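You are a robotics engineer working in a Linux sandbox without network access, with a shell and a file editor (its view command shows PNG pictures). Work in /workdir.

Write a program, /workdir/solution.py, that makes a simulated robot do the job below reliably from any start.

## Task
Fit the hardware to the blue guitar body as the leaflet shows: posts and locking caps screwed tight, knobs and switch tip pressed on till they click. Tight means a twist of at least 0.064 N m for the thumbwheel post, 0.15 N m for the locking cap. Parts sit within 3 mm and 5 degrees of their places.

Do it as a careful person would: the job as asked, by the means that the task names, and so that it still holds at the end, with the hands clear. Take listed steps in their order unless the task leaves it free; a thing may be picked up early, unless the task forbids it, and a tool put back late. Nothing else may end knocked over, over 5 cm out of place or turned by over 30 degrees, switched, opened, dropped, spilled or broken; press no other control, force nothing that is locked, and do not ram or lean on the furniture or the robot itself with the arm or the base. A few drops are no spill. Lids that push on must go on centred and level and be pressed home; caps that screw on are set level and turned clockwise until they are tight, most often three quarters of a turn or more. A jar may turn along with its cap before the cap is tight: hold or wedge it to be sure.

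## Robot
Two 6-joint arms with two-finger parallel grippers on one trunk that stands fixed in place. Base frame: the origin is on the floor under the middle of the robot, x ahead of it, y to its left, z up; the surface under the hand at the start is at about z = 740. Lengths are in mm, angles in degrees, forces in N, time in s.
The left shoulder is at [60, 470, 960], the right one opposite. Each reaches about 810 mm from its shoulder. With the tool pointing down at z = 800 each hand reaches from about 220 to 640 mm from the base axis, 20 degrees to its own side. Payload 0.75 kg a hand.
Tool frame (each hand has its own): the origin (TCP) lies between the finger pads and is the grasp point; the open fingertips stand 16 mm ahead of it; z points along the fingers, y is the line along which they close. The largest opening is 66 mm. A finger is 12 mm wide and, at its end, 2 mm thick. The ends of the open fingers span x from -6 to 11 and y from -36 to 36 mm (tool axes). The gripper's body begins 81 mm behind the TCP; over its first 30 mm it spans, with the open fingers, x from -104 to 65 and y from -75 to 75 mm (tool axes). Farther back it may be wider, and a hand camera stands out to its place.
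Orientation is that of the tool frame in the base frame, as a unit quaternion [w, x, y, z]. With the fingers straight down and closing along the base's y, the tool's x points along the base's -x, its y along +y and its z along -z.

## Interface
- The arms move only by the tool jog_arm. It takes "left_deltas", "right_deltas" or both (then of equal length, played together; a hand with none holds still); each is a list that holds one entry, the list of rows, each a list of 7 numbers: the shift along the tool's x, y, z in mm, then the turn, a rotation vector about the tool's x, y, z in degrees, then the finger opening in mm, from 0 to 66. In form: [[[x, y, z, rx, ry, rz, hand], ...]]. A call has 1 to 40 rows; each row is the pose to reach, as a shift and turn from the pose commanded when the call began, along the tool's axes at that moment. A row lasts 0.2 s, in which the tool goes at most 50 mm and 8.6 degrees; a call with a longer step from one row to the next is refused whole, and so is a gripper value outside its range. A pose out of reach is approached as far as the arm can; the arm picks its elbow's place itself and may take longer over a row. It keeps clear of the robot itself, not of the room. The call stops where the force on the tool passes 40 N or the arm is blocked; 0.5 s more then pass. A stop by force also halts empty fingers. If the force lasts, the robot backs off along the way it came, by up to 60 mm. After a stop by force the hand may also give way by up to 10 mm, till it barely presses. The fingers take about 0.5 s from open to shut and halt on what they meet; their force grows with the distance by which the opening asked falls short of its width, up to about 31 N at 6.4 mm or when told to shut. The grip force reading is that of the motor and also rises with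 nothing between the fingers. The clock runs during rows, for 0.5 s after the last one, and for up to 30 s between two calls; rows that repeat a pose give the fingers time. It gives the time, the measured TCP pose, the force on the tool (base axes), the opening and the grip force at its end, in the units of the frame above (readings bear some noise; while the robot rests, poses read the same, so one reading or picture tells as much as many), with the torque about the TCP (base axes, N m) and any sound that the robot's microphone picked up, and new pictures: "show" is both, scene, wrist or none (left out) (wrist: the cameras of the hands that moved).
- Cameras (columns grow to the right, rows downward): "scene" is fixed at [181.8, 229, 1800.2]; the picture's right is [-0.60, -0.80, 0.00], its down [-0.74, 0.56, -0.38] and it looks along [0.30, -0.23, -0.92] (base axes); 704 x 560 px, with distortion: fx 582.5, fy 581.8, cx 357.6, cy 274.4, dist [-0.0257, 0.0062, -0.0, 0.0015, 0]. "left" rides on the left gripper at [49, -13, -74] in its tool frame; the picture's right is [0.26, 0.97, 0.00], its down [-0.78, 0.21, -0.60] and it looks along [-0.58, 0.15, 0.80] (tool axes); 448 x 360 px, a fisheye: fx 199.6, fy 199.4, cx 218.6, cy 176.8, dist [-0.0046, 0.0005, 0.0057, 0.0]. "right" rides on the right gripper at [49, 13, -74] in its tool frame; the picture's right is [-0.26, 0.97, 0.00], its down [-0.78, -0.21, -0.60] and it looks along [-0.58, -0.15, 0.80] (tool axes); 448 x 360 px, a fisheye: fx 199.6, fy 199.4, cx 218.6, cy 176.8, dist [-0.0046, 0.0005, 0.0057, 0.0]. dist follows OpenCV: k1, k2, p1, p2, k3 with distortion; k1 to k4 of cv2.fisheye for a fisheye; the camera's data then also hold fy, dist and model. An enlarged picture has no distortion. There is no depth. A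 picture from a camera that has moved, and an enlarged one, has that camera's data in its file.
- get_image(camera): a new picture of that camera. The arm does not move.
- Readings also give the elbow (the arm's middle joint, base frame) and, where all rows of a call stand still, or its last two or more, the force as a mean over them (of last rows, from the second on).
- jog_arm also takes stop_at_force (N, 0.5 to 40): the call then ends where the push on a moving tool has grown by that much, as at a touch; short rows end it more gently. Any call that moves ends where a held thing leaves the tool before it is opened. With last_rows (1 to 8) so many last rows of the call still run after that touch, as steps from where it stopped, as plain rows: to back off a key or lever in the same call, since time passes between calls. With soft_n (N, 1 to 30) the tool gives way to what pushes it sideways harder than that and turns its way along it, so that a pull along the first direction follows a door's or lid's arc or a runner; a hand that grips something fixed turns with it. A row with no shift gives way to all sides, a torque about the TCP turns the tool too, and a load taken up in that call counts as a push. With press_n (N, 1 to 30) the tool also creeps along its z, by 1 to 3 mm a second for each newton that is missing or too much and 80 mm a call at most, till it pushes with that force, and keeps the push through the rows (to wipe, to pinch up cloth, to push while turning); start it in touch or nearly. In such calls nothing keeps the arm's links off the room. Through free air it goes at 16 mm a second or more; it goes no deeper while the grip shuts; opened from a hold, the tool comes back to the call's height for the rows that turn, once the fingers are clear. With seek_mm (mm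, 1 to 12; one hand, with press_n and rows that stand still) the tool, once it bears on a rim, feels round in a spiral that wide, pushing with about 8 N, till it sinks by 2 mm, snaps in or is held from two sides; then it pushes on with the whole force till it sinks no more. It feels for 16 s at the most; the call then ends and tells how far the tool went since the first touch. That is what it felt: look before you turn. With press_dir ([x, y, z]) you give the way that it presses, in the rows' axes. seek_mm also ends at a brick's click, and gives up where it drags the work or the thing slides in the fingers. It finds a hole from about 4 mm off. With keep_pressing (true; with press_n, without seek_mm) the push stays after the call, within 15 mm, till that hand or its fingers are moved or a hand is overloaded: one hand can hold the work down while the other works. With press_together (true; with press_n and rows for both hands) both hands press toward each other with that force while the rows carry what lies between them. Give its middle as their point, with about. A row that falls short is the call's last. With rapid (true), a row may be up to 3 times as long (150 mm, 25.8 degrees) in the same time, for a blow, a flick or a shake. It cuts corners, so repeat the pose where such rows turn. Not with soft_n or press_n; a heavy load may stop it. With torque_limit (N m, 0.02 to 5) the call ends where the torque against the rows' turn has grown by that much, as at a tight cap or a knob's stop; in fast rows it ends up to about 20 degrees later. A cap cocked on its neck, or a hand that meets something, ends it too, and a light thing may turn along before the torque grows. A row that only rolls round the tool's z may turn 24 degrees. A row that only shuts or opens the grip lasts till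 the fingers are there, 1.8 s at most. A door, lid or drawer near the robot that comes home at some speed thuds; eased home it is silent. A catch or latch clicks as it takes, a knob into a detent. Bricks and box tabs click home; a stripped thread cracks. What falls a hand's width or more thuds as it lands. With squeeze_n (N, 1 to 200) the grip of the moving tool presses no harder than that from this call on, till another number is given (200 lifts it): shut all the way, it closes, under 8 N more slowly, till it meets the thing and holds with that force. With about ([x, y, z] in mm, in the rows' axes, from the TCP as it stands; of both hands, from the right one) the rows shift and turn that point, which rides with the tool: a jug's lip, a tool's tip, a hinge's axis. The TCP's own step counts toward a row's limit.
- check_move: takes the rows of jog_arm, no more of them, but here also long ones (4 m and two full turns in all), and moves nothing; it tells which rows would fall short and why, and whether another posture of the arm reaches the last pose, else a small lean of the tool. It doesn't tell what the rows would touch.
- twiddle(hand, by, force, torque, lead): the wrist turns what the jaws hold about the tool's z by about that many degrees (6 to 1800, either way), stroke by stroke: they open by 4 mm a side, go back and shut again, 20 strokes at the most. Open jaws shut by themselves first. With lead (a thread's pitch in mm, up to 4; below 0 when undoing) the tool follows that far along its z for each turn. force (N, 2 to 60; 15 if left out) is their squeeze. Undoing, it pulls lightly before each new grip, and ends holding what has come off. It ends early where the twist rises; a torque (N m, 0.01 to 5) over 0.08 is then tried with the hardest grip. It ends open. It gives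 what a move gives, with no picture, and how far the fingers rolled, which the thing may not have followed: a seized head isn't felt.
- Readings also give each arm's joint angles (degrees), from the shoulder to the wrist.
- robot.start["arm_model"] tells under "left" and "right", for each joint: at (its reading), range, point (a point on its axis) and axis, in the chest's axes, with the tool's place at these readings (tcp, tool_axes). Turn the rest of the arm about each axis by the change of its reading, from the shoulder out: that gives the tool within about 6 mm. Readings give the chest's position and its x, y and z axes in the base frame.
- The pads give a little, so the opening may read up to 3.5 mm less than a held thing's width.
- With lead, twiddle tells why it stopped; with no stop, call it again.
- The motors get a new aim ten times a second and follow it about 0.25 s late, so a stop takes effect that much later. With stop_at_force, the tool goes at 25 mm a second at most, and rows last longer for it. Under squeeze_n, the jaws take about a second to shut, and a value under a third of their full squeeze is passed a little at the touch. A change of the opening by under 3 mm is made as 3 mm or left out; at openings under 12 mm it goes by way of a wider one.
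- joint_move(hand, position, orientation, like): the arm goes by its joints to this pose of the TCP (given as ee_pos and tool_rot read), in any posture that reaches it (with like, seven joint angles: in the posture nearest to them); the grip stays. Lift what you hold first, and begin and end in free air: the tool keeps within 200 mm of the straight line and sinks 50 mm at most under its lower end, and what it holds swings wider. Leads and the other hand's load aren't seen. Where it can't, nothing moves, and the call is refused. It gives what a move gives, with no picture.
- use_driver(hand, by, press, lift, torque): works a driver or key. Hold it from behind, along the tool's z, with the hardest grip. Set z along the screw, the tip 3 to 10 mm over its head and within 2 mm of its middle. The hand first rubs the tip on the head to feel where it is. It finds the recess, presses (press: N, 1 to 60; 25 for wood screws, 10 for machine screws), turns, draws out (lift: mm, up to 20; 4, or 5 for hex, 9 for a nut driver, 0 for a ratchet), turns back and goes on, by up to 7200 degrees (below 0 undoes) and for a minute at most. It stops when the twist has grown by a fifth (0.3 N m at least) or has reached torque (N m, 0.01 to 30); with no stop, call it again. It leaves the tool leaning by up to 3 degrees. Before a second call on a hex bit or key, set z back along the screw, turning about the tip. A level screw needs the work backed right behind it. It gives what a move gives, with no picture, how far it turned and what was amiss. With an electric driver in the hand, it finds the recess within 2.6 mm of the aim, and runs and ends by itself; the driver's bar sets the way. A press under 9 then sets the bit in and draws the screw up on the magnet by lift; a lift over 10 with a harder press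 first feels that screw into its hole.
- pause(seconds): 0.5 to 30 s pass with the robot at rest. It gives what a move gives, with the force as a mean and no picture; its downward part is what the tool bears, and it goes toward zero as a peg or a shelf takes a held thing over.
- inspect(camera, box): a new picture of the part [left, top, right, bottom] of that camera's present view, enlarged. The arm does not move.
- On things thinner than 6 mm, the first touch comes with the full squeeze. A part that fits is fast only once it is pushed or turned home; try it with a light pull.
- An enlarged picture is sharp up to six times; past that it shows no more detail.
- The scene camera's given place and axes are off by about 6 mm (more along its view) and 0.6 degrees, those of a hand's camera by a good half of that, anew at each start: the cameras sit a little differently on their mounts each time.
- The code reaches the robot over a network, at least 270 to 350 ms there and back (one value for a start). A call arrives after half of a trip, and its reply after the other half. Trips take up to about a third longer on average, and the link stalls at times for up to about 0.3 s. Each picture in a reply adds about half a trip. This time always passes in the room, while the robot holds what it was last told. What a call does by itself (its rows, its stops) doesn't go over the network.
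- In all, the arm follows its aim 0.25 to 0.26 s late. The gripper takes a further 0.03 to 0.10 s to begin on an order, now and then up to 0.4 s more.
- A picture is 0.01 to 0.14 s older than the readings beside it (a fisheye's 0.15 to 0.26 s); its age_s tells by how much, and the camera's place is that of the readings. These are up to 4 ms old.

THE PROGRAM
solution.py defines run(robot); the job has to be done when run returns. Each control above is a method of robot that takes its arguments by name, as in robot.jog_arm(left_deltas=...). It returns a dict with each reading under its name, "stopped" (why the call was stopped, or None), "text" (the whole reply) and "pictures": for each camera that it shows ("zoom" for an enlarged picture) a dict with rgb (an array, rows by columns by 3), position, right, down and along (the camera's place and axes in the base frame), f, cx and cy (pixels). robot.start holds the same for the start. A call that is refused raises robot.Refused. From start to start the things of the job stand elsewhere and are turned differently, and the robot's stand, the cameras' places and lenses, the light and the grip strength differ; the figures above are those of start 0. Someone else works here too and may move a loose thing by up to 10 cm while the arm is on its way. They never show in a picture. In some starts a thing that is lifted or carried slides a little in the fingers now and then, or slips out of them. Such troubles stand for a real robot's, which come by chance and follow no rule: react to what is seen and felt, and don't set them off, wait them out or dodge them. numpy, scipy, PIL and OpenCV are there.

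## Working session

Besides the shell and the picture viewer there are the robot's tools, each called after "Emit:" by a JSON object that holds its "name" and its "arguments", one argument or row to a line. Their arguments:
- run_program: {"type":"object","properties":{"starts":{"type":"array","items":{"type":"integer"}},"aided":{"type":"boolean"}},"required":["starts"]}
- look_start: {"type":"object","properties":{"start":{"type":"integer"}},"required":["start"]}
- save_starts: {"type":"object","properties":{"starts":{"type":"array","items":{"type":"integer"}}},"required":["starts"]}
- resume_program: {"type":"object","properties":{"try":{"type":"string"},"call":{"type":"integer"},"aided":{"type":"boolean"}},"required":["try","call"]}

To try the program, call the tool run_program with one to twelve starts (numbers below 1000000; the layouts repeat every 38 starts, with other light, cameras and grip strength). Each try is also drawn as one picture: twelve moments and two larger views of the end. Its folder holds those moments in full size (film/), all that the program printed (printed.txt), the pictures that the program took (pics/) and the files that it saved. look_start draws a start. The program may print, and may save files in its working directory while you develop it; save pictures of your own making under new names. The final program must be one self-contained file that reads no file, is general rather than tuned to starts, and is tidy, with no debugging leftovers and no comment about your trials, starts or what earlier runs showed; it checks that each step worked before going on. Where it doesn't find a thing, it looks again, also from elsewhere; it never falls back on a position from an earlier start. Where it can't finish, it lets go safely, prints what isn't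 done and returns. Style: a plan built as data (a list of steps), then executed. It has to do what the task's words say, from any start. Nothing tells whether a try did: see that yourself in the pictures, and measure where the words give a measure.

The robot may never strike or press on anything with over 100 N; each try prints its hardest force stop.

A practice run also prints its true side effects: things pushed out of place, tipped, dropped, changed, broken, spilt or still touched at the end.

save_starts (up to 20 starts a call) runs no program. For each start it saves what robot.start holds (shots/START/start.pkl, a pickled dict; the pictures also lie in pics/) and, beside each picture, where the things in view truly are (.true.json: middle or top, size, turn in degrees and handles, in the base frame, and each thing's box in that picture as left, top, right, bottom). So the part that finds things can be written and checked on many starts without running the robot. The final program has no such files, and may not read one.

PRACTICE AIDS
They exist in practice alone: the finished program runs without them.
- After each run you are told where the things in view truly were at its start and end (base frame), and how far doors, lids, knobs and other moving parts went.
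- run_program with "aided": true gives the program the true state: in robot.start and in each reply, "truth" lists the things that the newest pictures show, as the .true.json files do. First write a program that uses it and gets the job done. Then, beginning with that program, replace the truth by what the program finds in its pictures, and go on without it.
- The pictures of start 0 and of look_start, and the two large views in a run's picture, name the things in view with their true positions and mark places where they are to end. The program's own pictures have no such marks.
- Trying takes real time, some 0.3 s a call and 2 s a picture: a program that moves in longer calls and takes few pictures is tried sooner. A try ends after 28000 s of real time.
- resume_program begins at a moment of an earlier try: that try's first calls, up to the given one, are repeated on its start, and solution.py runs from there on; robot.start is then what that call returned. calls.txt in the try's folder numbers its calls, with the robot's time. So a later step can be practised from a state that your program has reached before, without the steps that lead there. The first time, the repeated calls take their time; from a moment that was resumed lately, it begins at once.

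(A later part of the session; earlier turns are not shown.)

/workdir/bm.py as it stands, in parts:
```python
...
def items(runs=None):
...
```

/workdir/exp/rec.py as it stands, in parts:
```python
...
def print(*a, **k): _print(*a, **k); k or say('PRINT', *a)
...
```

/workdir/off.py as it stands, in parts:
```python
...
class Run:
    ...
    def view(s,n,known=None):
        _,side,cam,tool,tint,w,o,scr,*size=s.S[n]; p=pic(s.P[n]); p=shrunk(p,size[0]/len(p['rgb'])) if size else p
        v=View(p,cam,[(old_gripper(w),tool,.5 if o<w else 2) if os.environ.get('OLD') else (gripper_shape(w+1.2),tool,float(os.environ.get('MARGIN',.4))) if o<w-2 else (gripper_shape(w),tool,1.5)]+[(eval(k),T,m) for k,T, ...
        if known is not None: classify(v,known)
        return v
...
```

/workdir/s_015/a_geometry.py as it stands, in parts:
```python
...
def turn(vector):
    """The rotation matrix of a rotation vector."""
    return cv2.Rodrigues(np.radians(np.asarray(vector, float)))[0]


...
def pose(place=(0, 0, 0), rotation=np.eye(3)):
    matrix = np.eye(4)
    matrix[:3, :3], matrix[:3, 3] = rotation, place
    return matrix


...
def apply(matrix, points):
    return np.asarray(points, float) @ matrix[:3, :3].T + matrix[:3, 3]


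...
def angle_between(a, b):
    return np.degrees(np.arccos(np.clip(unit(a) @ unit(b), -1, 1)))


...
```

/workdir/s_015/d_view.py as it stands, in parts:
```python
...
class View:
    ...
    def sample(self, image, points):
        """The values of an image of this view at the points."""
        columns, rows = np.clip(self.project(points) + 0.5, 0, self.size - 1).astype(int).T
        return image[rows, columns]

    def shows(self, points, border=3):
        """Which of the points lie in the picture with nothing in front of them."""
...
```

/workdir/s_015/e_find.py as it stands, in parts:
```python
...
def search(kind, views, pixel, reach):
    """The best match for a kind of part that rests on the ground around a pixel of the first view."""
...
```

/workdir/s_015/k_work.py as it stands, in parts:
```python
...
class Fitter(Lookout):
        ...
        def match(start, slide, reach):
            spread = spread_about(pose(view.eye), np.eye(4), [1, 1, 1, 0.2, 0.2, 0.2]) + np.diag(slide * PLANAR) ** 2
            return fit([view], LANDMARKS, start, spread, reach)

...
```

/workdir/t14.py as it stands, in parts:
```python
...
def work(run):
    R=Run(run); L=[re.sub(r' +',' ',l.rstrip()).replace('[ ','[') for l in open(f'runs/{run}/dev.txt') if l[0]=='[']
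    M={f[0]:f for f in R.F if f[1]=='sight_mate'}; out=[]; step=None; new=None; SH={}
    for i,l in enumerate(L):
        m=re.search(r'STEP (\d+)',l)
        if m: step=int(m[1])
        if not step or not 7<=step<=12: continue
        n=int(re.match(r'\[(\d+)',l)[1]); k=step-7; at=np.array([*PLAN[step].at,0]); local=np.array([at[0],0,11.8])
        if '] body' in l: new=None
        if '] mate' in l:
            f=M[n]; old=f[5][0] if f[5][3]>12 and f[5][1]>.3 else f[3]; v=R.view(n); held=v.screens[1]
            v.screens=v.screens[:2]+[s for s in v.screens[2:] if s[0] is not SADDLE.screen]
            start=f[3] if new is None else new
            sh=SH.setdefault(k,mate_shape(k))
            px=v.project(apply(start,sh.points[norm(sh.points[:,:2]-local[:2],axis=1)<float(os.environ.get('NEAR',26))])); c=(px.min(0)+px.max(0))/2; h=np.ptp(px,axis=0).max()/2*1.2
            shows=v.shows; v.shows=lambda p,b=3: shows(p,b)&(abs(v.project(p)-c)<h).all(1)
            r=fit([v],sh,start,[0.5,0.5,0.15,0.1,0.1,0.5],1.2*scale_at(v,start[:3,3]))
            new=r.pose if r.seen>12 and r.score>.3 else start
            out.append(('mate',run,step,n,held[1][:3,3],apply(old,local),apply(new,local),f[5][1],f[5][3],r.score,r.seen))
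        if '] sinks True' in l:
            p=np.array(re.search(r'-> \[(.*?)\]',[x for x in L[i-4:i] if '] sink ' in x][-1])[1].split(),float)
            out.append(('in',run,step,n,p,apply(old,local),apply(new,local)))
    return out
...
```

View /workdir/runs/015_start27/film.png

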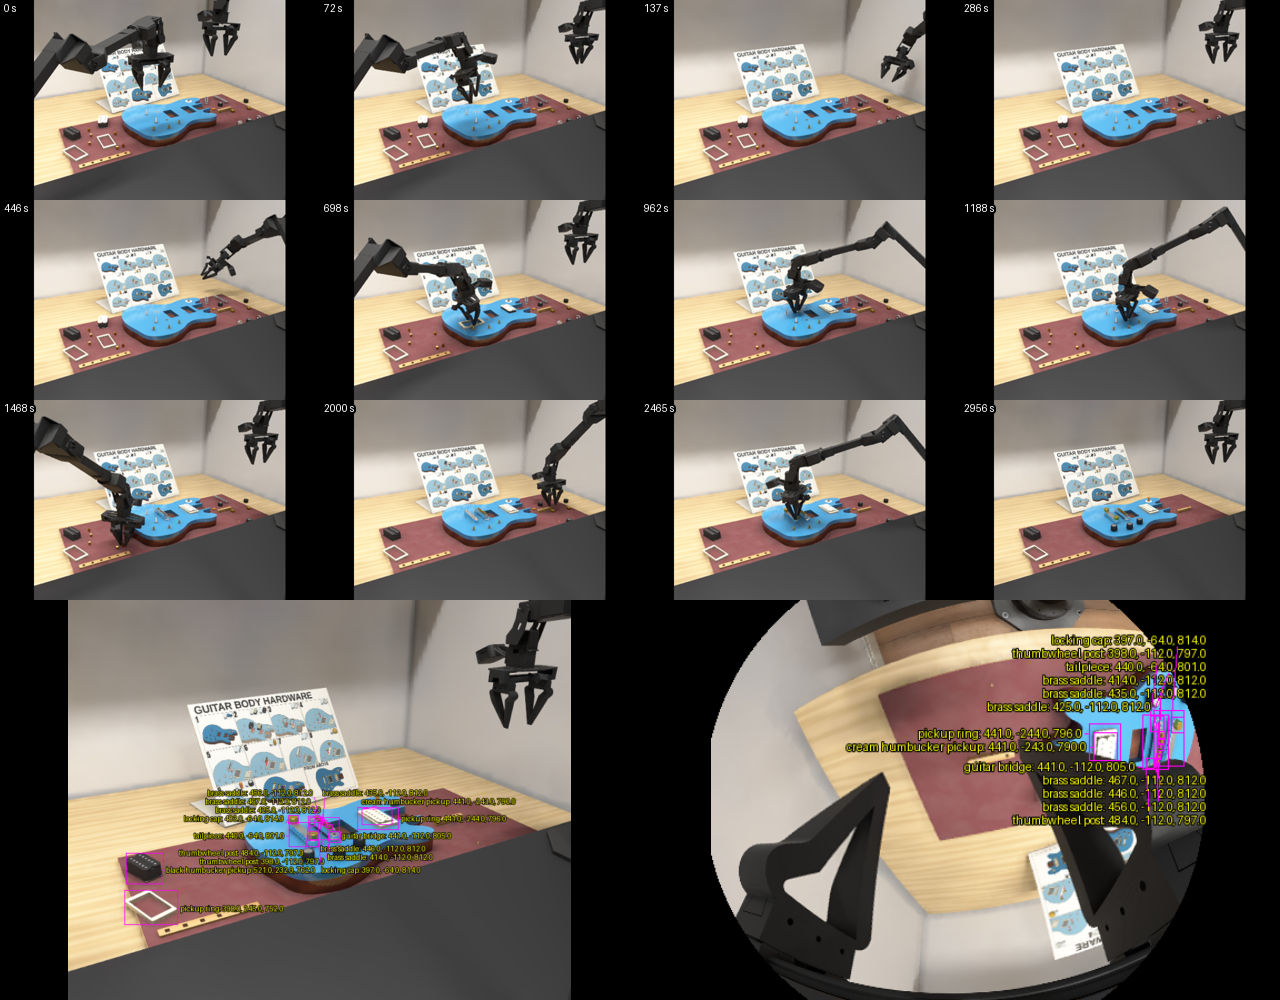

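```bash
cd /workdir && sed -n 1,110p runs/015_start27/dev.txt | cut -c1-200
```

```text
[13 46] calibrated right 8 [39.78 82.09 -1.75 -0.9  -0.27 -0.29  3.15 -2.35 -4.85 -0.    0.02  0.02 -0.28  0.07  0.    1.86  2.62 -2.33  0.16 -0.1   0.14] tint -0.46
[23 87] calibrated left 7 [35.71 78.82 -3.46 -0.93  0.26  0.75  4.47 -2.51 -2.56 -0.   -0.03 -0.07 -0.17 -0.63  0.01 -0.04  6.38  2.29 -0.07 -0.24 -0.25] tint -0.39
[23 87] leaflet [261. -21.] 10.0 0.83
[25 92]   found pickup ring [-24.8 287.3 -40.6] t1 h-0 sc0.63
[25 92]   found pickup ring [-48.3 401.9 -40.6] t0 h20 sc0.74
[26 92]   again pickup ring [-24.7 287.9 -40.3] t0 h-0 sc0.63 [0.17 0.53 0.3 ]
[27 92]   again pickup ring [-48.1 402.2 -40.3] t1 h20 sc0.77 [0.21 0.33 0.26]
[28 92]   found saddle [-88.3 267.8 -37.1] t0 h63 sc0.73
[28 92]   found saddle [-84.5 244.9 -37.1] t0 h129 sc0.77
[29 92]   found saddle [-14.4 345.2 -37. ] t1 h75 sc0.52
[31 100]   found cream pickup [115.3 257.7 -30.9] t0 h160 sc0.69
[31 100]   found cream pickup [ 73.5 389.3 -31.1] t1 h21 sc0.69
[32 100]   again cream pickup [115.1 257.7 -31. ] t1 h160 sc0.73 [-0.21  0.06 -0.04]
[33 100]   again cream pickup [ 73.2 389.8 -30.5] t2 h21 sc0.63 [-0.3   0.53  0.53]
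[35 100]   found saddle [  8.4 243.6 -37.1] t0 h27 sc0.76
[37 100]   found saddle [ 39.3 327.8 -37.1] t0 h87 sc0.63
[37 100]   found saddle [ 83.7 324.7 -37.1] t0 h17 sc0.71
[47 121]   found knob [  44.3 -313.5  -35.5] t0 h1 sc0.45
[47 121]   found switch tip [  22.6 -254.1  -39.3] t86 h90 sc0.60
[48 121]   found thumbwheel post [-151.4 -248.2  -32.9] t90 h170 sc0.66
[48 121]   found knob [-153.4 -299.7  -35.5] t0 h1 sc0.74
[50 121]   found locking cap [ -36.5 -318.   -38.1] t0 h2 sc0.76
[53 121]   found thumbwheel post [-153.8 -357.2  -33.1] t90 h-81 sc0.70
[58 137]   found tailpiece [  98.  -362.   -37.6] t0 h-0 sc0.82
[58 137]   found bridge [ 124.8 -291.1  -38.1] t0 h141 sc0.76
[59 137]   again tailpiece [  98.1 -362.3  -37.4] t1 h-0 sc0.81 [ 0.08 -0.26  0.17]
[60 137]   again bridge [ 124.9 -291.3  -37.8] t0 h141 sc0.78 [ 0.11 -0.15  0.23]
[63 137]   found locking cap [ -51.3 -408.5  -38.1] t0 h3 sc0.70
[64 137]   found knob [  32.9 -479.8  -44.5] t179 h179 sc0.81
[66 145] STEP 0 black pickup at (0, 0) known bcckkkpppprrsssssstt
[74 160]   study black pickup [ 0.  0. 12.] 50 -> None ['black pickup 0.36>0.09', 'cream pickup 0.48>0.14']
[76 169]   study black pickup [  0. -88.  12.] 50 -> None 
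[78 173]   study black pickup [   0. -157.  -10.] 50 -> None 
[86 189]   study black pickup [ 0. 70. 12.] 50 -> None ['black pickup 0.41>0.10', 'cream pickup 0.25>0.07']
[156 328]   hunted black pickup 0
[162 342]   study black pickup [ 0.  0. 12.] 50 -> None ['black pickup 0.47>0.24', 'cream pickup 0.35>0.19']
[164 350]   study black pickup [  0. -88.  12.] 50 -> None 
[166 353]   study black pickup [   0. -157.  -10.] 50 -> None 
[172 368]   study black pickup [ 0. 70. 12.] 50 -> None 
[194 412]   found pickup ring [-24.2 289.6 -40.7] t0 h-0 sc0.63
[195 412]   again pickup ring [-24.  289.3 -40.4] t0 h-0 sc0.60 [ 0.28 -0.31  0.37]
[196 412]   found saddle [-13.9 346.3 -37.1] t0 h75 sc0.77
[197 412]   found saddle [ 40.2 327.6 -37.1] t0 h88 sc0.75
[198 412]   found saddle [ 84.4 324.6 -37.1] t0 h16 sc0.73
[202 422]   found locking cap [ -37.7 -315.3  -38.1] t0 h3 sc0.61
[205 422]   found knob [  45.9 -312.2  -35.5] t0 h-3 sc0.75
[218 450]   found knob [-154.4 -296.8  -35.5] t0 h4 sc0.73
[219 450]   found thumbwheel post [-154.8 -355.3  -32.8] t90 h-81 sc0.67
[223 465]   found tailpiece [  96.5 -360.7  -37.6] t0 h0 sc0.80
[223 465]   found bridge [ 123.3 -289.5  -38.1] t0 h141 sc0.73
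[224 465]   again tailpiece [  97.4 -361.1  -37.5] t0 h0 sc0.80 [ 0.92 -0.44  0.15]
[225 465]   again bridge [ 124.3 -289.7  -37.9] t0 h141 sc0.73 [ 1.04 -0.19  0.23]
[242 512]   found knob [  30.5 -479.7  -40.4] t88 h-114 sc0.47
[248 530]   hunted black pickup 0
[248 530] PRINT FAILED 0 no black pickup is to be seen
[248 530] STEP 1 cream pickup at (0, -88) known bcckkkpppprrsssssstt
[248 530] plan cream pickup [115.1 257.7 -31. ] t1 h160 sc0.73 w 38.0 left via cream pickup [-122.  202.  -31.] t0 h0 sc0.73 lean 23 23 tips [ 1.91  0.   15.38] open 49.0
[251 539] PRINT cream pickup at (0, -88): it is not where it was; looking again
[253 543]   found cream pickup [ 97.4 275.3 -30.9] t1 h160 sc0.59
[254 543]   again cream pickup [ 97.1 275.6 -30.4] t1 h160 sc0.61 [-0.26  0.3   0.52]
[258 556]   study cream pickup [ 97.14 275.64 -30.43] 22 -> cream pickup [ 94.8 276.4 -31.8] t1 h159 sc0.73 ['cream pickup 0.73>0.73', None, 'pickup ring 0.38>0.11']
[258 556]   hunted cream pickup 2
[258 556] plan cream pickup [ 73.2 389.8 -30.5] t2 h21 sc0.63 w 38.0 left via cream pickup [-122.  202.  -31.] t0 h180 sc0.63 lean 15 15 tips [-0.78  0.   17.1 ] open 49.0
[260 565] PRINT cream pickup at (0, -88): it is not where it was; looking again
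[271 575]   hunted cream pickup 1
[271 575] plan cream pickup [ 94.8 276.4 -31.8] t1 h159 sc0.73 w 38.0 left via cream pickup [-122.  202.  -31.] t0 h0 sc0.73 lean 22 23 tips [ 1.91  0.   15.38] open 49.0
[273 581]   again cream pickup [ 97.  273.9 -32.1] t1 h160 sc0.63 [ 2.18 -2.48 -0.29]
[275 585]   settle [ 0.52 -1.01  3.29] -> [ 0.7  -0.22  0.12] [-0.1  -0.15  0.09] 1 calls
[280 594]   settle [ 0.3  -0.54  1.4 ] -> [ 1.14 -1.1   0.81] [ 0.05  0.04 -0.05] 4 calls
[283 598]   measure [-0.12 -0.18  0.39  0.28  0.19 -0.11] sc 0.56 last 0.22 y 0.39 w 37.3
[286 606]   sink 4.8 [-122.28  202.66  -41.47] -> [-122.6   203.45  -43.46] F [-1.8, 3.0, -1.4]
[288 608]   again cream pickup [-123.1  203.4  -30.9] t1 h0 sc0.62 [-0.6  -0.01 -0.46]
[288 608] plan cream pickup [-123.1  203.4  -30.9] t1 h0 sc0.62 w 38.0 right final lean -9 -8 tips [-0.2   0.   18.51] open 44.0
[291 620]   again cream pickup [-122.5  203.4  -30.3] t1 h1 sc0.52 [ 0.66 -0.04  0.54]
[294 626]   settle [ 0.81 -2.8  -2.05] -> [0.84 1.7  2.29] [0.35 0.36 0.12] 2 calls
[299 635]   settle [ 1.99  0.31 -1.71] -> [-0.16  1.99  1.56] [-0.62  0.52 -0.09] 4 calls
[302 638]   measure [-0.16 -0.13  1.02  0.7   0.12 -0.14] sc 0.51 last 0.51 y 0.52 w 37.3
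[304 646]   measure [ 0.01  0.45 -0.16 -1.11 -0.06 -0.08] sc 0.61 last 0.61 y 0.72 w 37.3
[305 646]   body [ 0.71  0.06 -0.5  -0.05 -0.26  0.04] sc 0.89 seen 325
[306 646]   mate [ 0.46  0.24  0.03 -0.    0.    0.17] sc 0.96 seen 38
[311 657]   settle [1.08 1.37 1.01] -> [ 0.67  0.65 -0.1 ] [-0.43  0.31 -0.11] 4 calls
[312 658]   sink 7.7 [  2.86 -86.48   2.73] -> [  0.75 -87.43  -5.13] F [-1.6, -0.9, -1.9]
[314 662]   lowered -16.5 [  1.22 -87.41 -16.23] F [0.6, -0.2, 2.4]
[314 662]   sinks True [  0.05   0.29 -15.76  -0.82   0.99  -0.01]
[314 662]   inserted [  0.05   0.29 -15.76  -0.82   0.99  -0.01] z -16.2
[317 668]   body [ 0.47  0.21 -0.44  0.02 -0.   -0.08] sc 0.84 seen 309
[318 668]   sighted right slant 42 bearing 179 dist 156
[318 668]   examine cream pickup at (0, -88) [  0.25   0.64 -14.69  -0.15  -0.6   -0.09] sc 0.73 views 1 BEARS
[318 668] DONE 1 138 s
[318 668] STEP 3 pickup ring at (0, -88) known bcckkkppprrsssssstt
[318 668] plan pickup ring [-24.  289.3 -40.4] t0 h-0 sc0.60 w 47.0 left via pickup ring [-50.  114.    3.5] t0 h90 sc0.60 lean 15 15 tips [0.  0.  3.5] open 58.0
[321 677]   again pickup ring [-23.8 285.7 -40.6] t0 h-0 sc0.69 [ 0.16 -3.64 -0.25]
[324 683]   settle [ 1.04  1.69 -0.19] -> [ 0.25 -0.48  0.14] [-0.2   0.35 -0.14] 2 calls
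[326 687]   settle [1.22 0.35 0.96] -> [-0.46 -0.37  0.57] [ 0.03  0.62 -0.31] 1 calls
[329 690]   measure [-1.24 -0.22  0.12 -0.14 -0.61 -0.23] sc 0.91 last 0.32 y 0.27 w 45.6
[332 700]   sink 5.3 [-51.38 113.82   3.26] -> [-50.68 113.86   0.31] F [2.6, -5.2, 5.2]
[334 702]   again pickup ring [-50.9 114.1   3.8] t0 h90 sc0.67 [-0.23  0.22 -0.04]
[334 702] plan pickup ring [-50.9 114.1   3.8] t0 h90 sc0.67 w 47.0 right final lean -0 0 tips [0. 0. 2.] open 58.0
[337 712]   again pickup ring [-51.7 114.3   3.3] t0 h90 sc0.58 [-0.82  0.18 -0.45]
[338 715]   settle [-0.49 -1.16 -1.82] -> [-0.49 -1.16 -1.82] [-0.25  0.33 -0.18] 0 calls
[342 721]   settle [ 0.06 -0.1   0.91] -> [-0.61 -0.68  0.38] [-0.2   0.32 -0.26] 3 calls
[345 725]   measure [-1.5   0.06  0.25  0.04 -0.32 -0.29] sc 0.88 last 0.39 y 0.56 w 45.6
[347 730]   measure [ 0.03 -0.11  0.23 -0.47 -0.02  0.06] sc 0.71 last 0.46 y 0.42 w 45.6
[348 730]   body [ 0.64 -0.12 -0.53 -0.06 -0.22  0.06] sc 0.83 seen 299
[349 730]   mate [ 1.05  0.92  0.04  0.01 -0.08  0.1 ] sc 0.64 seen 278
[354 740]   settle [1.41 1.25 3.17] -> [-1.96 -0.46 -0.8 ] [-0.4  -0.14 -0.05] 4 calls
[355 742]   sink 7.0 [  0.61 -87.11  12.01] -> [ -0.83 -88.44   5.4 ] F [2.4, 0.2, -0.3]
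[356 744]   lowered -0.5 [ -0.42 -88.19  -0.07] F [-0.8, 0.2, 2.4]
[356 744]   sinks True [-2.06 -0.99 -9.58 -0.83  0.26 -0.05]
[356 744]   inserted [-2.06 -0.99 -9.58 -0.83  0.26 -0.05] z -0.1
```

```bash
cd /workdir && cat s/e_find.py s/e_bench.py
```

```text
# ------------------------------------------------------------- finding parts

# A part as it was seen. mated: whether it is on its place. studied: whether it was seen from two sides.
Found = namedtuple('Found', 'kind pose score mated studied', defaults=[False, False])
UNSEEN = 0.35       # what a hidden pixel counts for as any colour


def middle_of(part):
    return apply(part.pose, part.kind.middle)


def best_of(matches, default=None):
    return max(matches, key=lambda match: match.score, default=default)


def outline_in(view, points):
    """The outline of a convex solid in a picture, cut off behind the camera."""
    points = points[(points - view.eye) @ view.camera[:3, 2] > 5]
    return cv2.convexHull(np.clip(view.project(points), -1e4, 1e4).astype(np.int32)) if len(points) else None


def classify(view, known=()):
    """Give a view its colour classes, and mark the pixels where a loose part could show."""
    view.classes = colour_classes(view.rgb, view.tint)
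    pixels = np.mgrid[:view.size[1]:4, :view.size[0]:4][::-1].reshape(2, -1).T + 1.5
    points = view.on_level(pixels, TABLE)
    free = (abs(points[:, :2] - TABLE_TOP[:, :2].mean(axis=0)) < np.ptp(TABLE_TOP[:, :2], axis=0) / 2).all(axis=1)
    free[free] = view.shows(points[free], -5)
    on_body = np.array([BODY_AREA.at(view.on_level(pixels, z)) == 0 for z in np.linspace(MAT, 0, 6)])
    top = view.on_level(pixels, 0)
    free &= ~on_body.any(axis=0)
    free[on_body[-1]] = view.shows(top[on_body[-1]], -5) & (BODY_FACE.at(top[on_body[-1]]) == 0)
    view.free = cv2.resize(free.reshape(view.size[::-1] // 4).astype(np.uint8), tuple(view.size), interpolation=0)
    hide(view, known)


def single_out(view, kind, known):
    """Give a view its colour classes with only one kind's colours counting as a part's, wherever they show."""
    view.classes = colour_classes(view.rgb, view.tint)
    view.classes[..., PART] = view.classes[..., kind.colours].max(axis=2)
    view.free = np.ones(view.size[::-1], np.uint8)
    hide(view, [apply(place, solid) for shape, place, _ in view.screens for solid in shape.solids] + known)


def hide(view, solids, margin=2):
    """Mark the pixels that known solids explain."""
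    for points in solids:
        outline = outline_in(view, points)
        if outline is not None:
            cv2.fillConvexPoly(view.free, outline, 0)
            cv2.polylines(view.free, [outline], True, 0, int(2 * margin * scale_at(view, points.mean(axis=0))) + 1)


def scale_at(view, point):
    """Pixels to the millimetre."""
    sight = point - view.eye
    return view.focal[0] / (norm(sight) if view.fisheye else max(sight @ view.camera[:3, 2], norm(sight) / 3))


class Window:
    """A square of a view's colour classes around a point, as seen face on."""

    def __init__(self, view, centre, half, cell):
        self.eye, self.centre, self.cell, self.half = view.eye, centre, cell, int(half / cell) + 1
        self.ahead = unit(centre - view.eye)
        right = unit(np.cross(self.ahead, view.camera[:3, 1]))
        self.axes = np.array([right, np.cross(self.ahead, right)])
        where = view.project(self.points(self.half)).astype(np.float32)
        blur = max(cell * scale_at(view, centre) / 2, 0.3)
        free = cv2.remap(view.free.astype(np.float32), where, None, cv2.INTER_LINEAR)
        self.classes = [cv2.remap(cv2.GaussianBlur(layer, (0, 0), blur), where, None, cv2.INTER_LINEAR) * free
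                        + UNSEEN * (1 - free) for layer in cv2.split(view.classes)]

    def points(self, half):
        return self.centre + np.mgrid[-half:half + 1, -half:half + 1][::-1].transpose(1, 2, 0) * self.cell @ self.axes

    def scores(self, kind, place, half):
        """For each shift of a part, how well its colours show on it and no part shows around it.

        Where chrome mirrors the bench it looks like the bench, so it hardly counts there.
        """
        rays = unit(self.points(half) - self.eye)
        pieces, normals = kind.screen.cast(apply(inverse(place), self.eye), rays.reshape(-1, 3) @ place[:3, :3])
        normals = normals.reshape(rays.shape) @ place[:3, :3].T
        mirrored = rays[..., 2] - 2 * (rays * normals).sum(axis=2) * normals[..., 2] < 0.1
        paint = np.take([*kind.colours, -1], pieces).reshape(mirrored.shape)
        paint[(paint == -1) & (cv2.dilate((paint != -1).astype(np.uint8), np.ones((5, 5))) > 0)] = PART
        masks = {colour: (paint == colour) * np.where(mirrored & (colour == CHROME), 0.015, 1) for colour in (*kind.colours, PART)}
        areas = {colour: mask.sum() + 0.2 for colour, mask in masks.items()}
        total = sum(np.sqrt(areas[colour]) for colour in set(kind.colours))
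        return sum(cv2.matchTemplate(self.classes[colour], masks[colour].astype(np.float32), cv2.TM_CCORR)
                   / (-area if colour == PART else np.sqrt(area) * total) for colour, area in areas.items())

    def best(self, kind, place, half):
        """The best score of a part, and its pose for that, shifted on the level."""
        _, score, _, cells = cv2.minMaxLoc(self.scores(kind, place, half))
        shift = (np.array(cells) + half - self.half) * self.cell @ self.axes
        return score, pose(shift - self.ahead * shift[2] / self.ahead[2]) @ place


def colour_score(kind, place, view):
    """How well a view's colours bear out a part at this pose, from 0 to 1."""
    window = Window(view, apply(place, kind.middle), 1.2 * kind.radius, kind.radius / 24)
    return window.scores(kind, place, window.half)[0, 0]


def rated(kind, found, views, doubt=0):
    """A fitted part, scored by both its edges and its colours."""
    colours = np.mean([colour_score(kind, found.pose, view) for view in views])
    return Found(kind, found.pose, (found.score + colours) / 2 - doubt)


def reach_for(kind, place, view):
    """How many pixels off the edges of a roughly placed part may be."""
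    return np.clip(0.15 * kind.radius * scale_at(view, place[:3, 3]), 3, 12)


def levels_under(kind, place):
    """The lowest and highest ground near a part, and the ground under its middle."""
    heights = GROUND.at(apply(place, kind.shape.points * [1.05, 1.05, 1]) + SCATTER[:, None])
    return heights.min(), heights.max(), GROUND.at(apply(place, kind.middle))


def guesses(kind, view, pixel, reach):
    """The resting poses near a line of sight whose silhouettes match the colours best."""
    level = next((z for z in (0, MAT) if GROUND.at(view.on_level(pixel, z + kind.middle[2])) >= z), TABLE)
    centre = view.on_level(pixel, level + kind.middle[2])
    cell = kind.radius / (24 if kind.large else 14)
    half = int(kind.radius / cell) + 4
    window = Window(view, centre, (half + 1) * cell + reach, cell)
    results = []
    for rest in kind.rests:
        best = [window.best(kind, kind.resting(rest, heading, centre, level), half)
                for heading in kind.headings(rest, 6 if kind.large else 15)]
        results += [this for last, this, following in zip(best[-1:] + best, best, best[1:] + best[:1])
                    if this[0] >= max(last[0], following[0])]
    results.sort(key=lambda result: -result[0])
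    return [place for score, place in results[:4] if score > max(0.2, results[0][0] - 0.25)]


def slid(place, view, rise):
    """A pose moved along the line of sight until it is higher by the rise."""
    sight = place[:3, 3] - view.eye
    return pose(sight * rise / sight[2]) @ place


def rise_to_rest(kind, place, ground=GROUND):
    """How far a part has to rise so that it just touches the ground."""
    points = apply(place, kind.shape.points)
    return (ground.at(points) - points[:, 2]).max()


def tipped(kind, place):
    """The poses in which a part may lie that has tipped over a step near it."""
    middle, ring = apply(place, kind.middle), circle(kind.radius, 0)
    downhill = -unit(GROUND.at(middle + ring) @ ring)
    angles = [min(range(0, 50, 3), key=lambda angle: rise_to_rest(kind, moved_about(place, middle, np.r_[
        downhill * shift, np.cross(Z, downhill) * angle]))) for shift in (0, 4)]
    angles = {angles[0], angles[1] if abs(angles[1] - angles[0]) > 9 else angles[0]} - {0}
    return [moved_about(place, middle, np.r_[0, 0, 0, np.cross(Z, downhill) * angle]) for angle in angles]


def refine(kind, guess, views):
    """The part as it lies near a guessed resting pose: squarely on one level, or tipped at a step."""
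    def result(found, level):
        points = apply(found.pose, kind.shape.points)
        sunk = (GROUND_CORE.at(points) > points[:, 2] + 4).any()
        return rated(kind, found, views, 0.02 * (not level) + 0.1 * sunk)

    reach = reach_for(kind, guess, views[0])
    low, high, under = levels_under(kind, guess)
    results = []
    for level in {low, high, under}:
        start = slid(guess, views[0], level - apply(guess, kind.corners)[:, 2].min())
        if level in levels_under(kind, start):
            found = fit(views, kind.shape, start, [4, 4, 0.3, 0.3, 0.3, 10], reach)
            results.append(result(found, len(set(levels_under(kind, found.pose))) == 1 or lies_flat(kind, found.pose)))
    for start in tipped(kind, guess) if high > low else []:
        for spread in ([4, 4, 2, 8, 8, 10], [2, 2, 1, 4, 4, 5]):
            rise = np.clip(rise_to_rest(kind, start), *np.array([low, high]) - apply(start, kind.corners)[:, 2].min())
            start = (found := fit(views, kind.shape, slid(start, views[0], rise), spread, reach)).pose
        results.append(result(found, False))
    return best_of(results, Found(kind, guess, 0))


def lies_flat(kind, place):
    """Whether a part that overhangs a step is borne by the level under its middle."""
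    level = apply(place, kind.corners)[:, 2].min()
    return (abs(GROUND.at(apply(place, kind.middle) + 2 * SCATTER) - level) < 1).all() and \
        levels_under(kind, place)[1] < level + 1


def search(kind, views, pixel, reach):
    """The best match for a kind of part that rests on the ground around a pixel of the first view."""
    results = []
    for guess in guesses(kind, views[0], pixel, reach):
        others = [view for view in views[1:] if view.shows(apply(guess, kind.corners[::4])).mean() > 0.8]
        results.append(refine(kind, guess, views[:1] + others))
    return best_of(results, Found(kind, np.eye(4), 0))


def loose_guesses(kind, view, point, reach):
    """The best matches for a kind of part in any pose around a point, at a distance that is yet uncertain."""
    window, places = Window(view, point, 1.36 * kind.radius + reach, kind.radius / 14), []
    matches = sorted((window.best(kind, pose(point, rotation) @ pose(-kind.middle), 18) for rotation in kind.turns()),
                     key=lambda match: -match[0] - 0.03 * match[1][2, 2])
    for score, place in matches[:80]:
        if score > 0.25 and len(places) < 14 and all(
                norm(change_to(nearest_alike(kind, place, other), other) / np.repeat([kind.radius / 2, 30], 3)) > 1
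                for other in places):
            places.append(place)
    results = []
    for place in places:
        for stretch in (2, 1):
            found = fit([view], kind.shape, place, [4, 4, kind.radius / 8, 12, 12, 12], stretch * reach_for(kind, place, view))
            place = found.pose
        results.append(rated(kind, found, [view]))
    return sorted(results, key=lambda found: -found.score)[:5]


def borne_out(kind, start, views):
    """A part fitted to views from different sides, and scored by how well each of them shows it."""
    place = fit(views, kind.shape, start, [3, 3, 3, 8, 8, 8], reach_for(kind, start, views[0])).pose
    singles = [fit([view], kind.shape, place, [1, 1, 1, 2, 2, 2], 2 * scale_at(view, place[:3, 3])) for view in views]
    scores = [rated(kind, single, [view]).score for single, view in zip(singles, views)]
    doubt = (0.04 if kind.large else 0.02) * (1 - place[2, 2]) + 0.2 * (rise_to_rest(kind, place, GROUND_CORE) > 18)
    return Found(kind, place, (min(scores) + np.mean(scores)) / 2 - doubt, studied=True)


def cross_checked(guess, first, second):
    """A guess from one view, at the distance at which another view bears it out."""
    kind, middle = guess.kind, middle_of(guess)
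    _, other = Window(second, middle, 1.36 * kind.radius + 18, kind.radius / 14).best(kind, guess.pose, 18)
    sights = np.array([middle - first.eye, second.eye - apply(other, kind.middle)]).T
    distance = np.linalg.lstsq(sights, second.eye - first.eye, rcond=None)[0][0]
    return borne_out(kind, pose(sights[:, 0] * (distance - 1)) @ guess.pose, [first, second])


def polished(found, views):
    """The best match near another. Rows of like features, and ends that look alike, make for false ones."""
    kind = found.kind
    steps = np.diag([kind.radius / 5, kind.radius / 8, kind.radius / 8, 14, 14, 10])
    changes = [*steps, *-steps, np.r_[0, 0, 0, 180 * X], np.r_[0, 0, 0, 90 * X], np.r_[0, 0, 0, -90 * X]]
    for _ in range(4):
        last, found = found, best_of([found] + [
            borne_out(kind, found.pose @ moved_about(np.eye(4), kind.middle, change), views) for change in changes])
        if found.score < last.score + 0.01:
            break
    return found


def triangulated(guesses, views):
    """The best match in two views that comes of guesses from the first; None if there are no guesses."""
    checked = sorted((cross_checked(guess, *views) for guess in guesses), key=lambda found: -found.score)
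    return best_of(polished(found, views) for found in checked[:2])


def patches(view):
    """The unexplained coloured patches of a view: their middle pixels, sizes, main colours and wholeness."""
    strong = ((view.classes[..., PART] > 0.55) & (view.free > 0)).astype(np.uint8)
    count, labels, boxes, _ = cv2.connectedComponentsWithStats(cv2.morphologyEx(strong, cv2.MORPH_CLOSE, np.ones((5, 5))))
    cut = set(labels[cv2.erode(view.free, np.ones((5, 5)), borderValue=0) == 0])
    for label in range(1, count):
        left, top, width, height, area = boxes[label]
        pixel = np.array([left + width / 2, top + height / 2])
        scale = scale_at(view, view.on_level(pixel, MAT))
        if area > max(14 * scale ** 2, 10):
            yield pixel, max(width, height) / scale, view.classes[labels == label].mean(axis=0), label not in cut


def match_patch(kind, views, pixel, size, colours):
    """The best match for a kind of part in a patch, if that is large enough and has its colour."""
    if size < 0.7 * kind.radius or colours[list(kind.colours)].max() < 0.4 * colours[PART]:
        return Found(kind, np.eye(4), 0)
    return search(kind, views, pixel, max(size - kind.radius, kind.radius) / 2)


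def find_parts(views, large):
    """The large or the small parts that explain the first view's patches. They are then marked as explained."""
    view, parts = views[0], []
    for pixel, size, colours, whole in sorted(patches(view), key=lambda patch: -patch[1]):
        for _ in range(3):
            best = best_of(match_patch(kind, views, pixel, size, colours) for kind in KINDS if kind.large == large)
            if best.score < 0.45:
                break
            points = apply(best.pose, best.kind.shape.points)
            if view.shows(points).mean() < (0.6 if large and best.score > 0.6 else 0.85) or \
                    view.sample(view.free, points).mean() < 0.5:
                break
            parts.append(best)
            for other in views:
                hide(other, [apply(best.pose, piece) for piece in best.kind.pieces])
            if size < 2.6 * best.kind.radius:
                break
    return parts


# --------------------------------------------------------------------- bench

class Relief:
    """Heights over the bench, on a grid of millimetres."""

    CORNER, SIZE = np.array([-380, -640]), (860, 1260)

    def __init__(self, heights):
        self.heights = np.array(np.broadcast_to(heights, self.SIZE), np.float32)

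    def add(self, points, top=None, convex=True):
        """Raise the cells under a solid to its top."""
        cells = np.round(points[:, 1::-1] - self.CORNER[::-1]).astype(np.int32)
        low, high = np.maximum(cells.min(axis=0), 0), np.maximum(cells.max(axis=0) + 1, 0)
        patch = self.heights[low[1]:high[1], low[0]:high[0]]
        if patch.size:
            mask = np.zeros(patch.shape, np.uint8)
            cv2.fillPoly(mask, [(cv2.convexHull(cells) if convex else cells) - low], 1)
            np.maximum(patch, points[:, 2].max() if top is None else top, out=patch, where=mask > 0)

    def at(self, points):
        cells = (np.asarray(points)[..., :2] - self.CORNER + 0.5).astype(np.intp)
        return self.heights[cells[..., 0].clip(0, self.SIZE[0] - 1), cells[..., 1].clip(0, self.SIZE[1] - 1)]

    def widened(self, margin):
        return Relief(cv2.dilate(self.heights, cv2.getStructuringElement(cv2.MORPH_ELLIPSE, (2 * margin + 1,) * 2)))


GROUND = Relief(TABLE)
for solid in [MAT_BOARD, NECK_POCKET] + RACKS:
    GROUND.add(solid)
GROUND.add(OUTLINE, 0, convex=False)
GROUND_CORE = Relief(-Relief(-GROUND.heights).widened(3).heights)
BODY_AREA = Relief(np.where(GROUND.heights > -20, 0, TABLE)).widened(3)
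BODY_FACE = Relief(np.where(GROUND.heights == 0, 0, 1))
for at in CAVITIES:
    BODY_FACE.add(oblong(35.5, 19.5, 1, at))
BODY_FACE = BODY_FACE.widened(3)
SCATTER = 1.5 * np.array([X, -X, Y, -Y])
TABLE_TOP = oblong(275, 560, TABLE, (55, -10))
LEAFLET = np.array([(x, y, TABLE + z) for x, z in ((0, 0), (145, 260), (170, 0)) for y in (-212, 212)])
LEAFLET_SHAPE = Shape([LEAFLET], spacing=100)
FITTINGS = ([lathe((7, 0), (7, 2), at=at, sides=12) for at in BUSHINGS + STUDS + POTS]
            + [lathe((3, 0), (3, 22.6), at=at, sides=8) for at in STUDS]
            + [lathe((3, 0), (3, 15.4), at=at, sides=8) for at in POTS]
            + [lathe((16, 0), (16, 1), at=SWITCH), lathe((7, 0), (7, 4), at=SWITCH), lathe((2, 0), (2, 15), at=SWITCH)])


def colour_classes(rgb, tint):
    """How far each pixel belongs to each colour class. The mat and the table share one tint."""
    red, green, blue = cv2.split(cv2.GaussianBlur(rgb.astype(np.float32), (0, 0), 0.8) + 10)
    cool = np.log(blue / red) - tint - 0.1 * ramp(red, 160, 265)
    grey = ramp(cool, 0.08, 0.24) * ramp(np.log(blue / red), 0.45, 0.25)
    yellow = ramp(cool, -0.05, -0.2) * ramp(np.log(blue / green), -0.35, -0.6) * ramp(red, 55, 80)
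    pale = ramp(np.log(green * green / red / blue), 0.25, 0.33) * ramp(green, 120, 150) * ramp(blue / red, 1.2, 1)
    glare = 0.7 * ramp(green, 225, 245) * ramp(blue, 185, 205)
    gold = np.maximum.reduce([ramp(cool, -0.25, -0.45) * ramp(red, 55, 80), yellow, pale, glare])
    dark = np.maximum(grey * ramp(green, 160, 125), ramp(np.maximum(red, blue), 60, 45))
    classes = [gold, grey * ramp(green, 115, 150), dark, grey * ramp(green, 35, 80), np.maximum(gold, grey)]
    return np.dstack(classes).astype(np.float32)


def tint_of(views):
    """The ratio of blue to red in which a camera shows the mat."""
    points = np.mgrid[-160:160:8, -420:420:8, MAT:MAT + 1].reshape(3, -1).T
    points = points[GROUND.widened(30).at(points) == MAT]
    colours = np.vstack([view.sample(view.rgb, points[view.shows(points)]) for view in views]) + 10.0
    return np.median(np.log(colours[:, 2] / colours[:, 0]))


def best_match(scores, spots, weights, headings):
    """The pose at which a pattern of weighted spots collects most from scores(points) on the table."""
    step, half = 3, 250
    cells = np.mgrid[-half:half, -half:half].transpose(1, 2, 0) * step
    image = scores(cells).astype(np.float32)
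    reach = int(norm(spots, axis=1).max() / step) + 1
    results = []
    for heading in headings:
        pattern = np.zeros((2 * reach + 1,) * 2, np.float32)
        np.add.at(pattern, tuple((np.round(spots @ turn(Z * heading)[:2, :2].T / step).astype(int) + reach).T), weights)
        _, score, _, (column, row) = cv2.minMaxLoc(cv2.filter2D(image, -1, pattern, borderType=cv2.BORDER_CONSTANT))
        results.append((score / abs(weights).sum(), heading, *cells[row, column]))
    score, heading, x, y = max(results)
    return pose((x, y, 0), turn(Z * heading)), score


def find_body(view):
    """The rough pose of the blue body in a picture, and how well it matches."""
    def scores(cells):
        points = np.c_[cells.reshape(-1, 2), np.zeros(cells.size // 2)]
        colours = view.sample(view.rgb, points)
        return ((2 * blueness(colours) - 1) * (colours.max(axis=1) > 70) * view.shows(points)).reshape(cells.shape[:2])
    spots = np.mgrid[-150:150:3, -210:210:3].reshape(2, -1).T
    spots = spots[GROUND.at(spots) == 0]
    return best_match(scores, spots, np.ones(len(spots)), range(-12, 13, 4))


def blueness(rgb):
    rgb = rgb.astype(np.float32)
    return np.clip((rgb[..., 2] - rgb[..., 0] - 8) / (rgb[..., 2] + 20) * 5, 0, 1)


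def find_leaflet(views):
    """The leaflet's pose: where the bare table ends behind the mat."""
    def scores(cells):
        points = np.c_[cells.reshape(-1, 2), np.full(cells.size // 2, TABLE)]
        behind = np.flatnonzero((points[:, 0] > 172) & (points[:, 0] < 420) & (abs(points[:, 1]) < 420))
        bare, paper = np.zeros((2, len(points)))
        for view in views:
            shown = behind[view.shows(points[behind]) & (GROUND.at(view.on_level(view.project(points[behind]), 0)) < 0)]
            red, green, blue = view.sample(view.rgb, points[shown]).T + 10.0
            cool = np.log(blue / red) - view.tint
            bare[shown] += (abs(cool - 0.05) < 0.15) & (green > 100)
            paper[shown] += (cool > 0.25) & (green > 100)
        return np.where(bare > 0.3 * paper, -1, np.sign(paper)).reshape(cells.shape[:2])
    spots = np.mgrid[-18:60:3, -234:235:3].reshape(2, -1).T
    inside = (spots[:, 0] >= 0) & (abs(spots[:, 1]) <= 210)
    rim = (spots[:, 0] < 18) | (abs(spots[:, 1]) > 186)
    return best_match(scores, spots[rim], np.where(inside, 1.0, -1.0)[rim], np.arange(-21, 22, 1.5))
```

```bash
cd /workdir && cat sh.py && python3 sh.py 015_start27 31 33 260 32
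```

```text
"""sh.py RUN call call ... : show pictures of calls"""
from d import *
def pics_of(run):
    C=[l.split() for l in open(f'/workdir/runs/{run}/calls.txt')]
    Z_=sorted(glob.glob(f'/workdir/runs/{run}/pics/*_zoom.png'),key=lambda f:int(f.split('/')[-1].split('_')[0]))
    return dict(zip([int(c[0]) for c in C if c[3]=='inspect'],Z_))
if __name__=='__main__':
    P=pics_of(sys.argv[1]); ims=[]; want=[]
    for a in sys.argv[2:]: want+=[n for n in P if int(a.split('-')[0])<=n<=int(a.split('-')[-1])]
    for n in want:
        im=cv2.resize(np.array(Image.open(P[n]).convert('RGB')),(300,300),interpolation=cv2.INTER_AREA); cv2.putText(im,str(n),(3,14),0,.5,(255,255,0),1); ims.append(im)
    save('a',tile(ims,min(5,len(ims)))); print(len(ims))
4
```

View /workdir/pics/a.png

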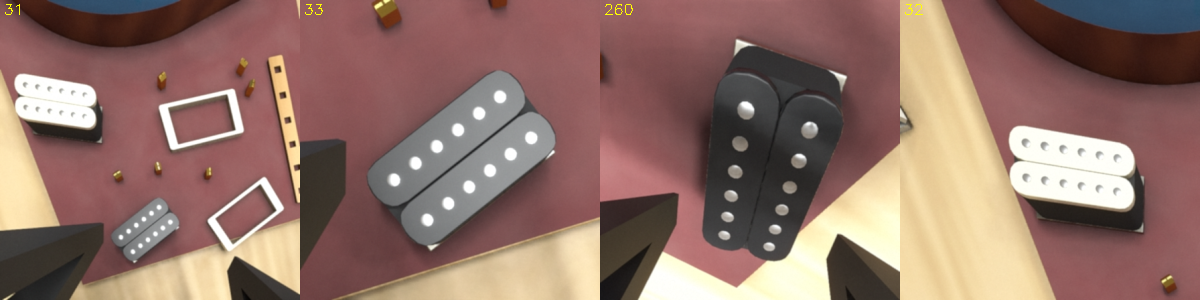

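```bash
cd /workdir && cat > t23.py <<'E'
from off import *
import re, multiprocessing as mp
def work(run):
    R=Run(run); out=[]
    L=[re.sub(r' +',' ',l.rstrip()).replace('[ ','[') for l in open(f'runs/{run}/dev.txt')]
    # pickups as last seen well before the first pick
    P=[]
    for l in L:
        if 'STEP 0' in l: end=int(re.match(r'\[(\d+)',l)[1]); break
        m=re.search(r'again (black|cream) pickup \[(.*?)\] t(\d+) h(\S+) sc(\S+)',l)
        if m: P.append((m[1],np.array(m[2].split(),float),float(m[4])))
    for name,mid,h in P:
        T=pose(mid,turn(Z*h)); pts=apply(T,[(x,y,13) for x in (-30,-20,-10,0,10,20,30) for y in (-15,-4,4,15) if abs(x)<30 or abs(y)<10])
        for n in R.S:
            if n>end+12 or n not in R.P: continue
            v=R.view(n)
            if v.shows(pts).mean()<.9: continue
            c=np.median(v.sample(v.rgb,pts),axis=0); out.append((run,n,name,c,angle_between(v.eye-mid,Z),v.tint))
    return out
with mp.Pool(2) as P: O=sum(P.map(work,[d[5:] for d in sorted(glob.glob('runs/01[345]_start*'))]),[])
import collections
G=collections.defaultdict(lambda:collections.defaultdict(list))
for o in O: G[o[0]][o[2]].append(int(o[3][1]))
for r,g in G.items(): print(r,'black',sorted(g['black']),'cream',sorted(g['cream']))
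E
python3 t23.py
```

```text
014_start0 black [41, 41, 43, 47] cream [210, 222]
014_start1 black [57, 57, 59, 68] cream [236, 255]
014_start10 black [50, 55, 87, 88, 105] cream [200, 231]
014_start12 black [93, 97, 119, 130] cream [204, 217]
014_start13 black [35, 42, 96, 98] cream [212, 224, 232, 233]
014_start14 black [33, 38, 43, 46] cream [178, 206]
014_start18 black [48, 52, 66, 77] cream [251, 255]
014_start4 black [69, 71] cream [206, 227, 230]
014_start6 black [] cream [211, 229, 243]
014_start7 black [78, 86, 95, 100] cream [222, 224, 224]
014_start8 black [31, 34, 88, 90] cream [207, 209]
014_start9 black [38, 39, 45, 50] cream [222, 233, 242]
015_start20 black [41, 41, 43, 51, 59] cream [209, 212]
015_start21 black [24, 55, 91, 102, 221] cream [242, 251, 252, 255]
015_start22 black [] cream [228, 255]
015_start23 black [43, 103, 109] cream [235, 255]
015_start24 black [79, 88, 99] cream [228, 229, 231, 236]
015_start25 black [115, 121, 136] cream [242, 252, 255]
015_start26 black [77, 91, 109] cream [234, 246, 255]
015_start27 black [] cream [120, 139, 141, 255, 255, 255]
015_start28 black [] cream [255, 255]
015_start29 black [19, 21, 34, 43] cream [163, 174]
015_start30 black [29, 36, 113, 114, 223] cream [246, 255, 255]
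015_start31 black [43, 45, 143, 194] cream [227, 237, 247, 252]
```

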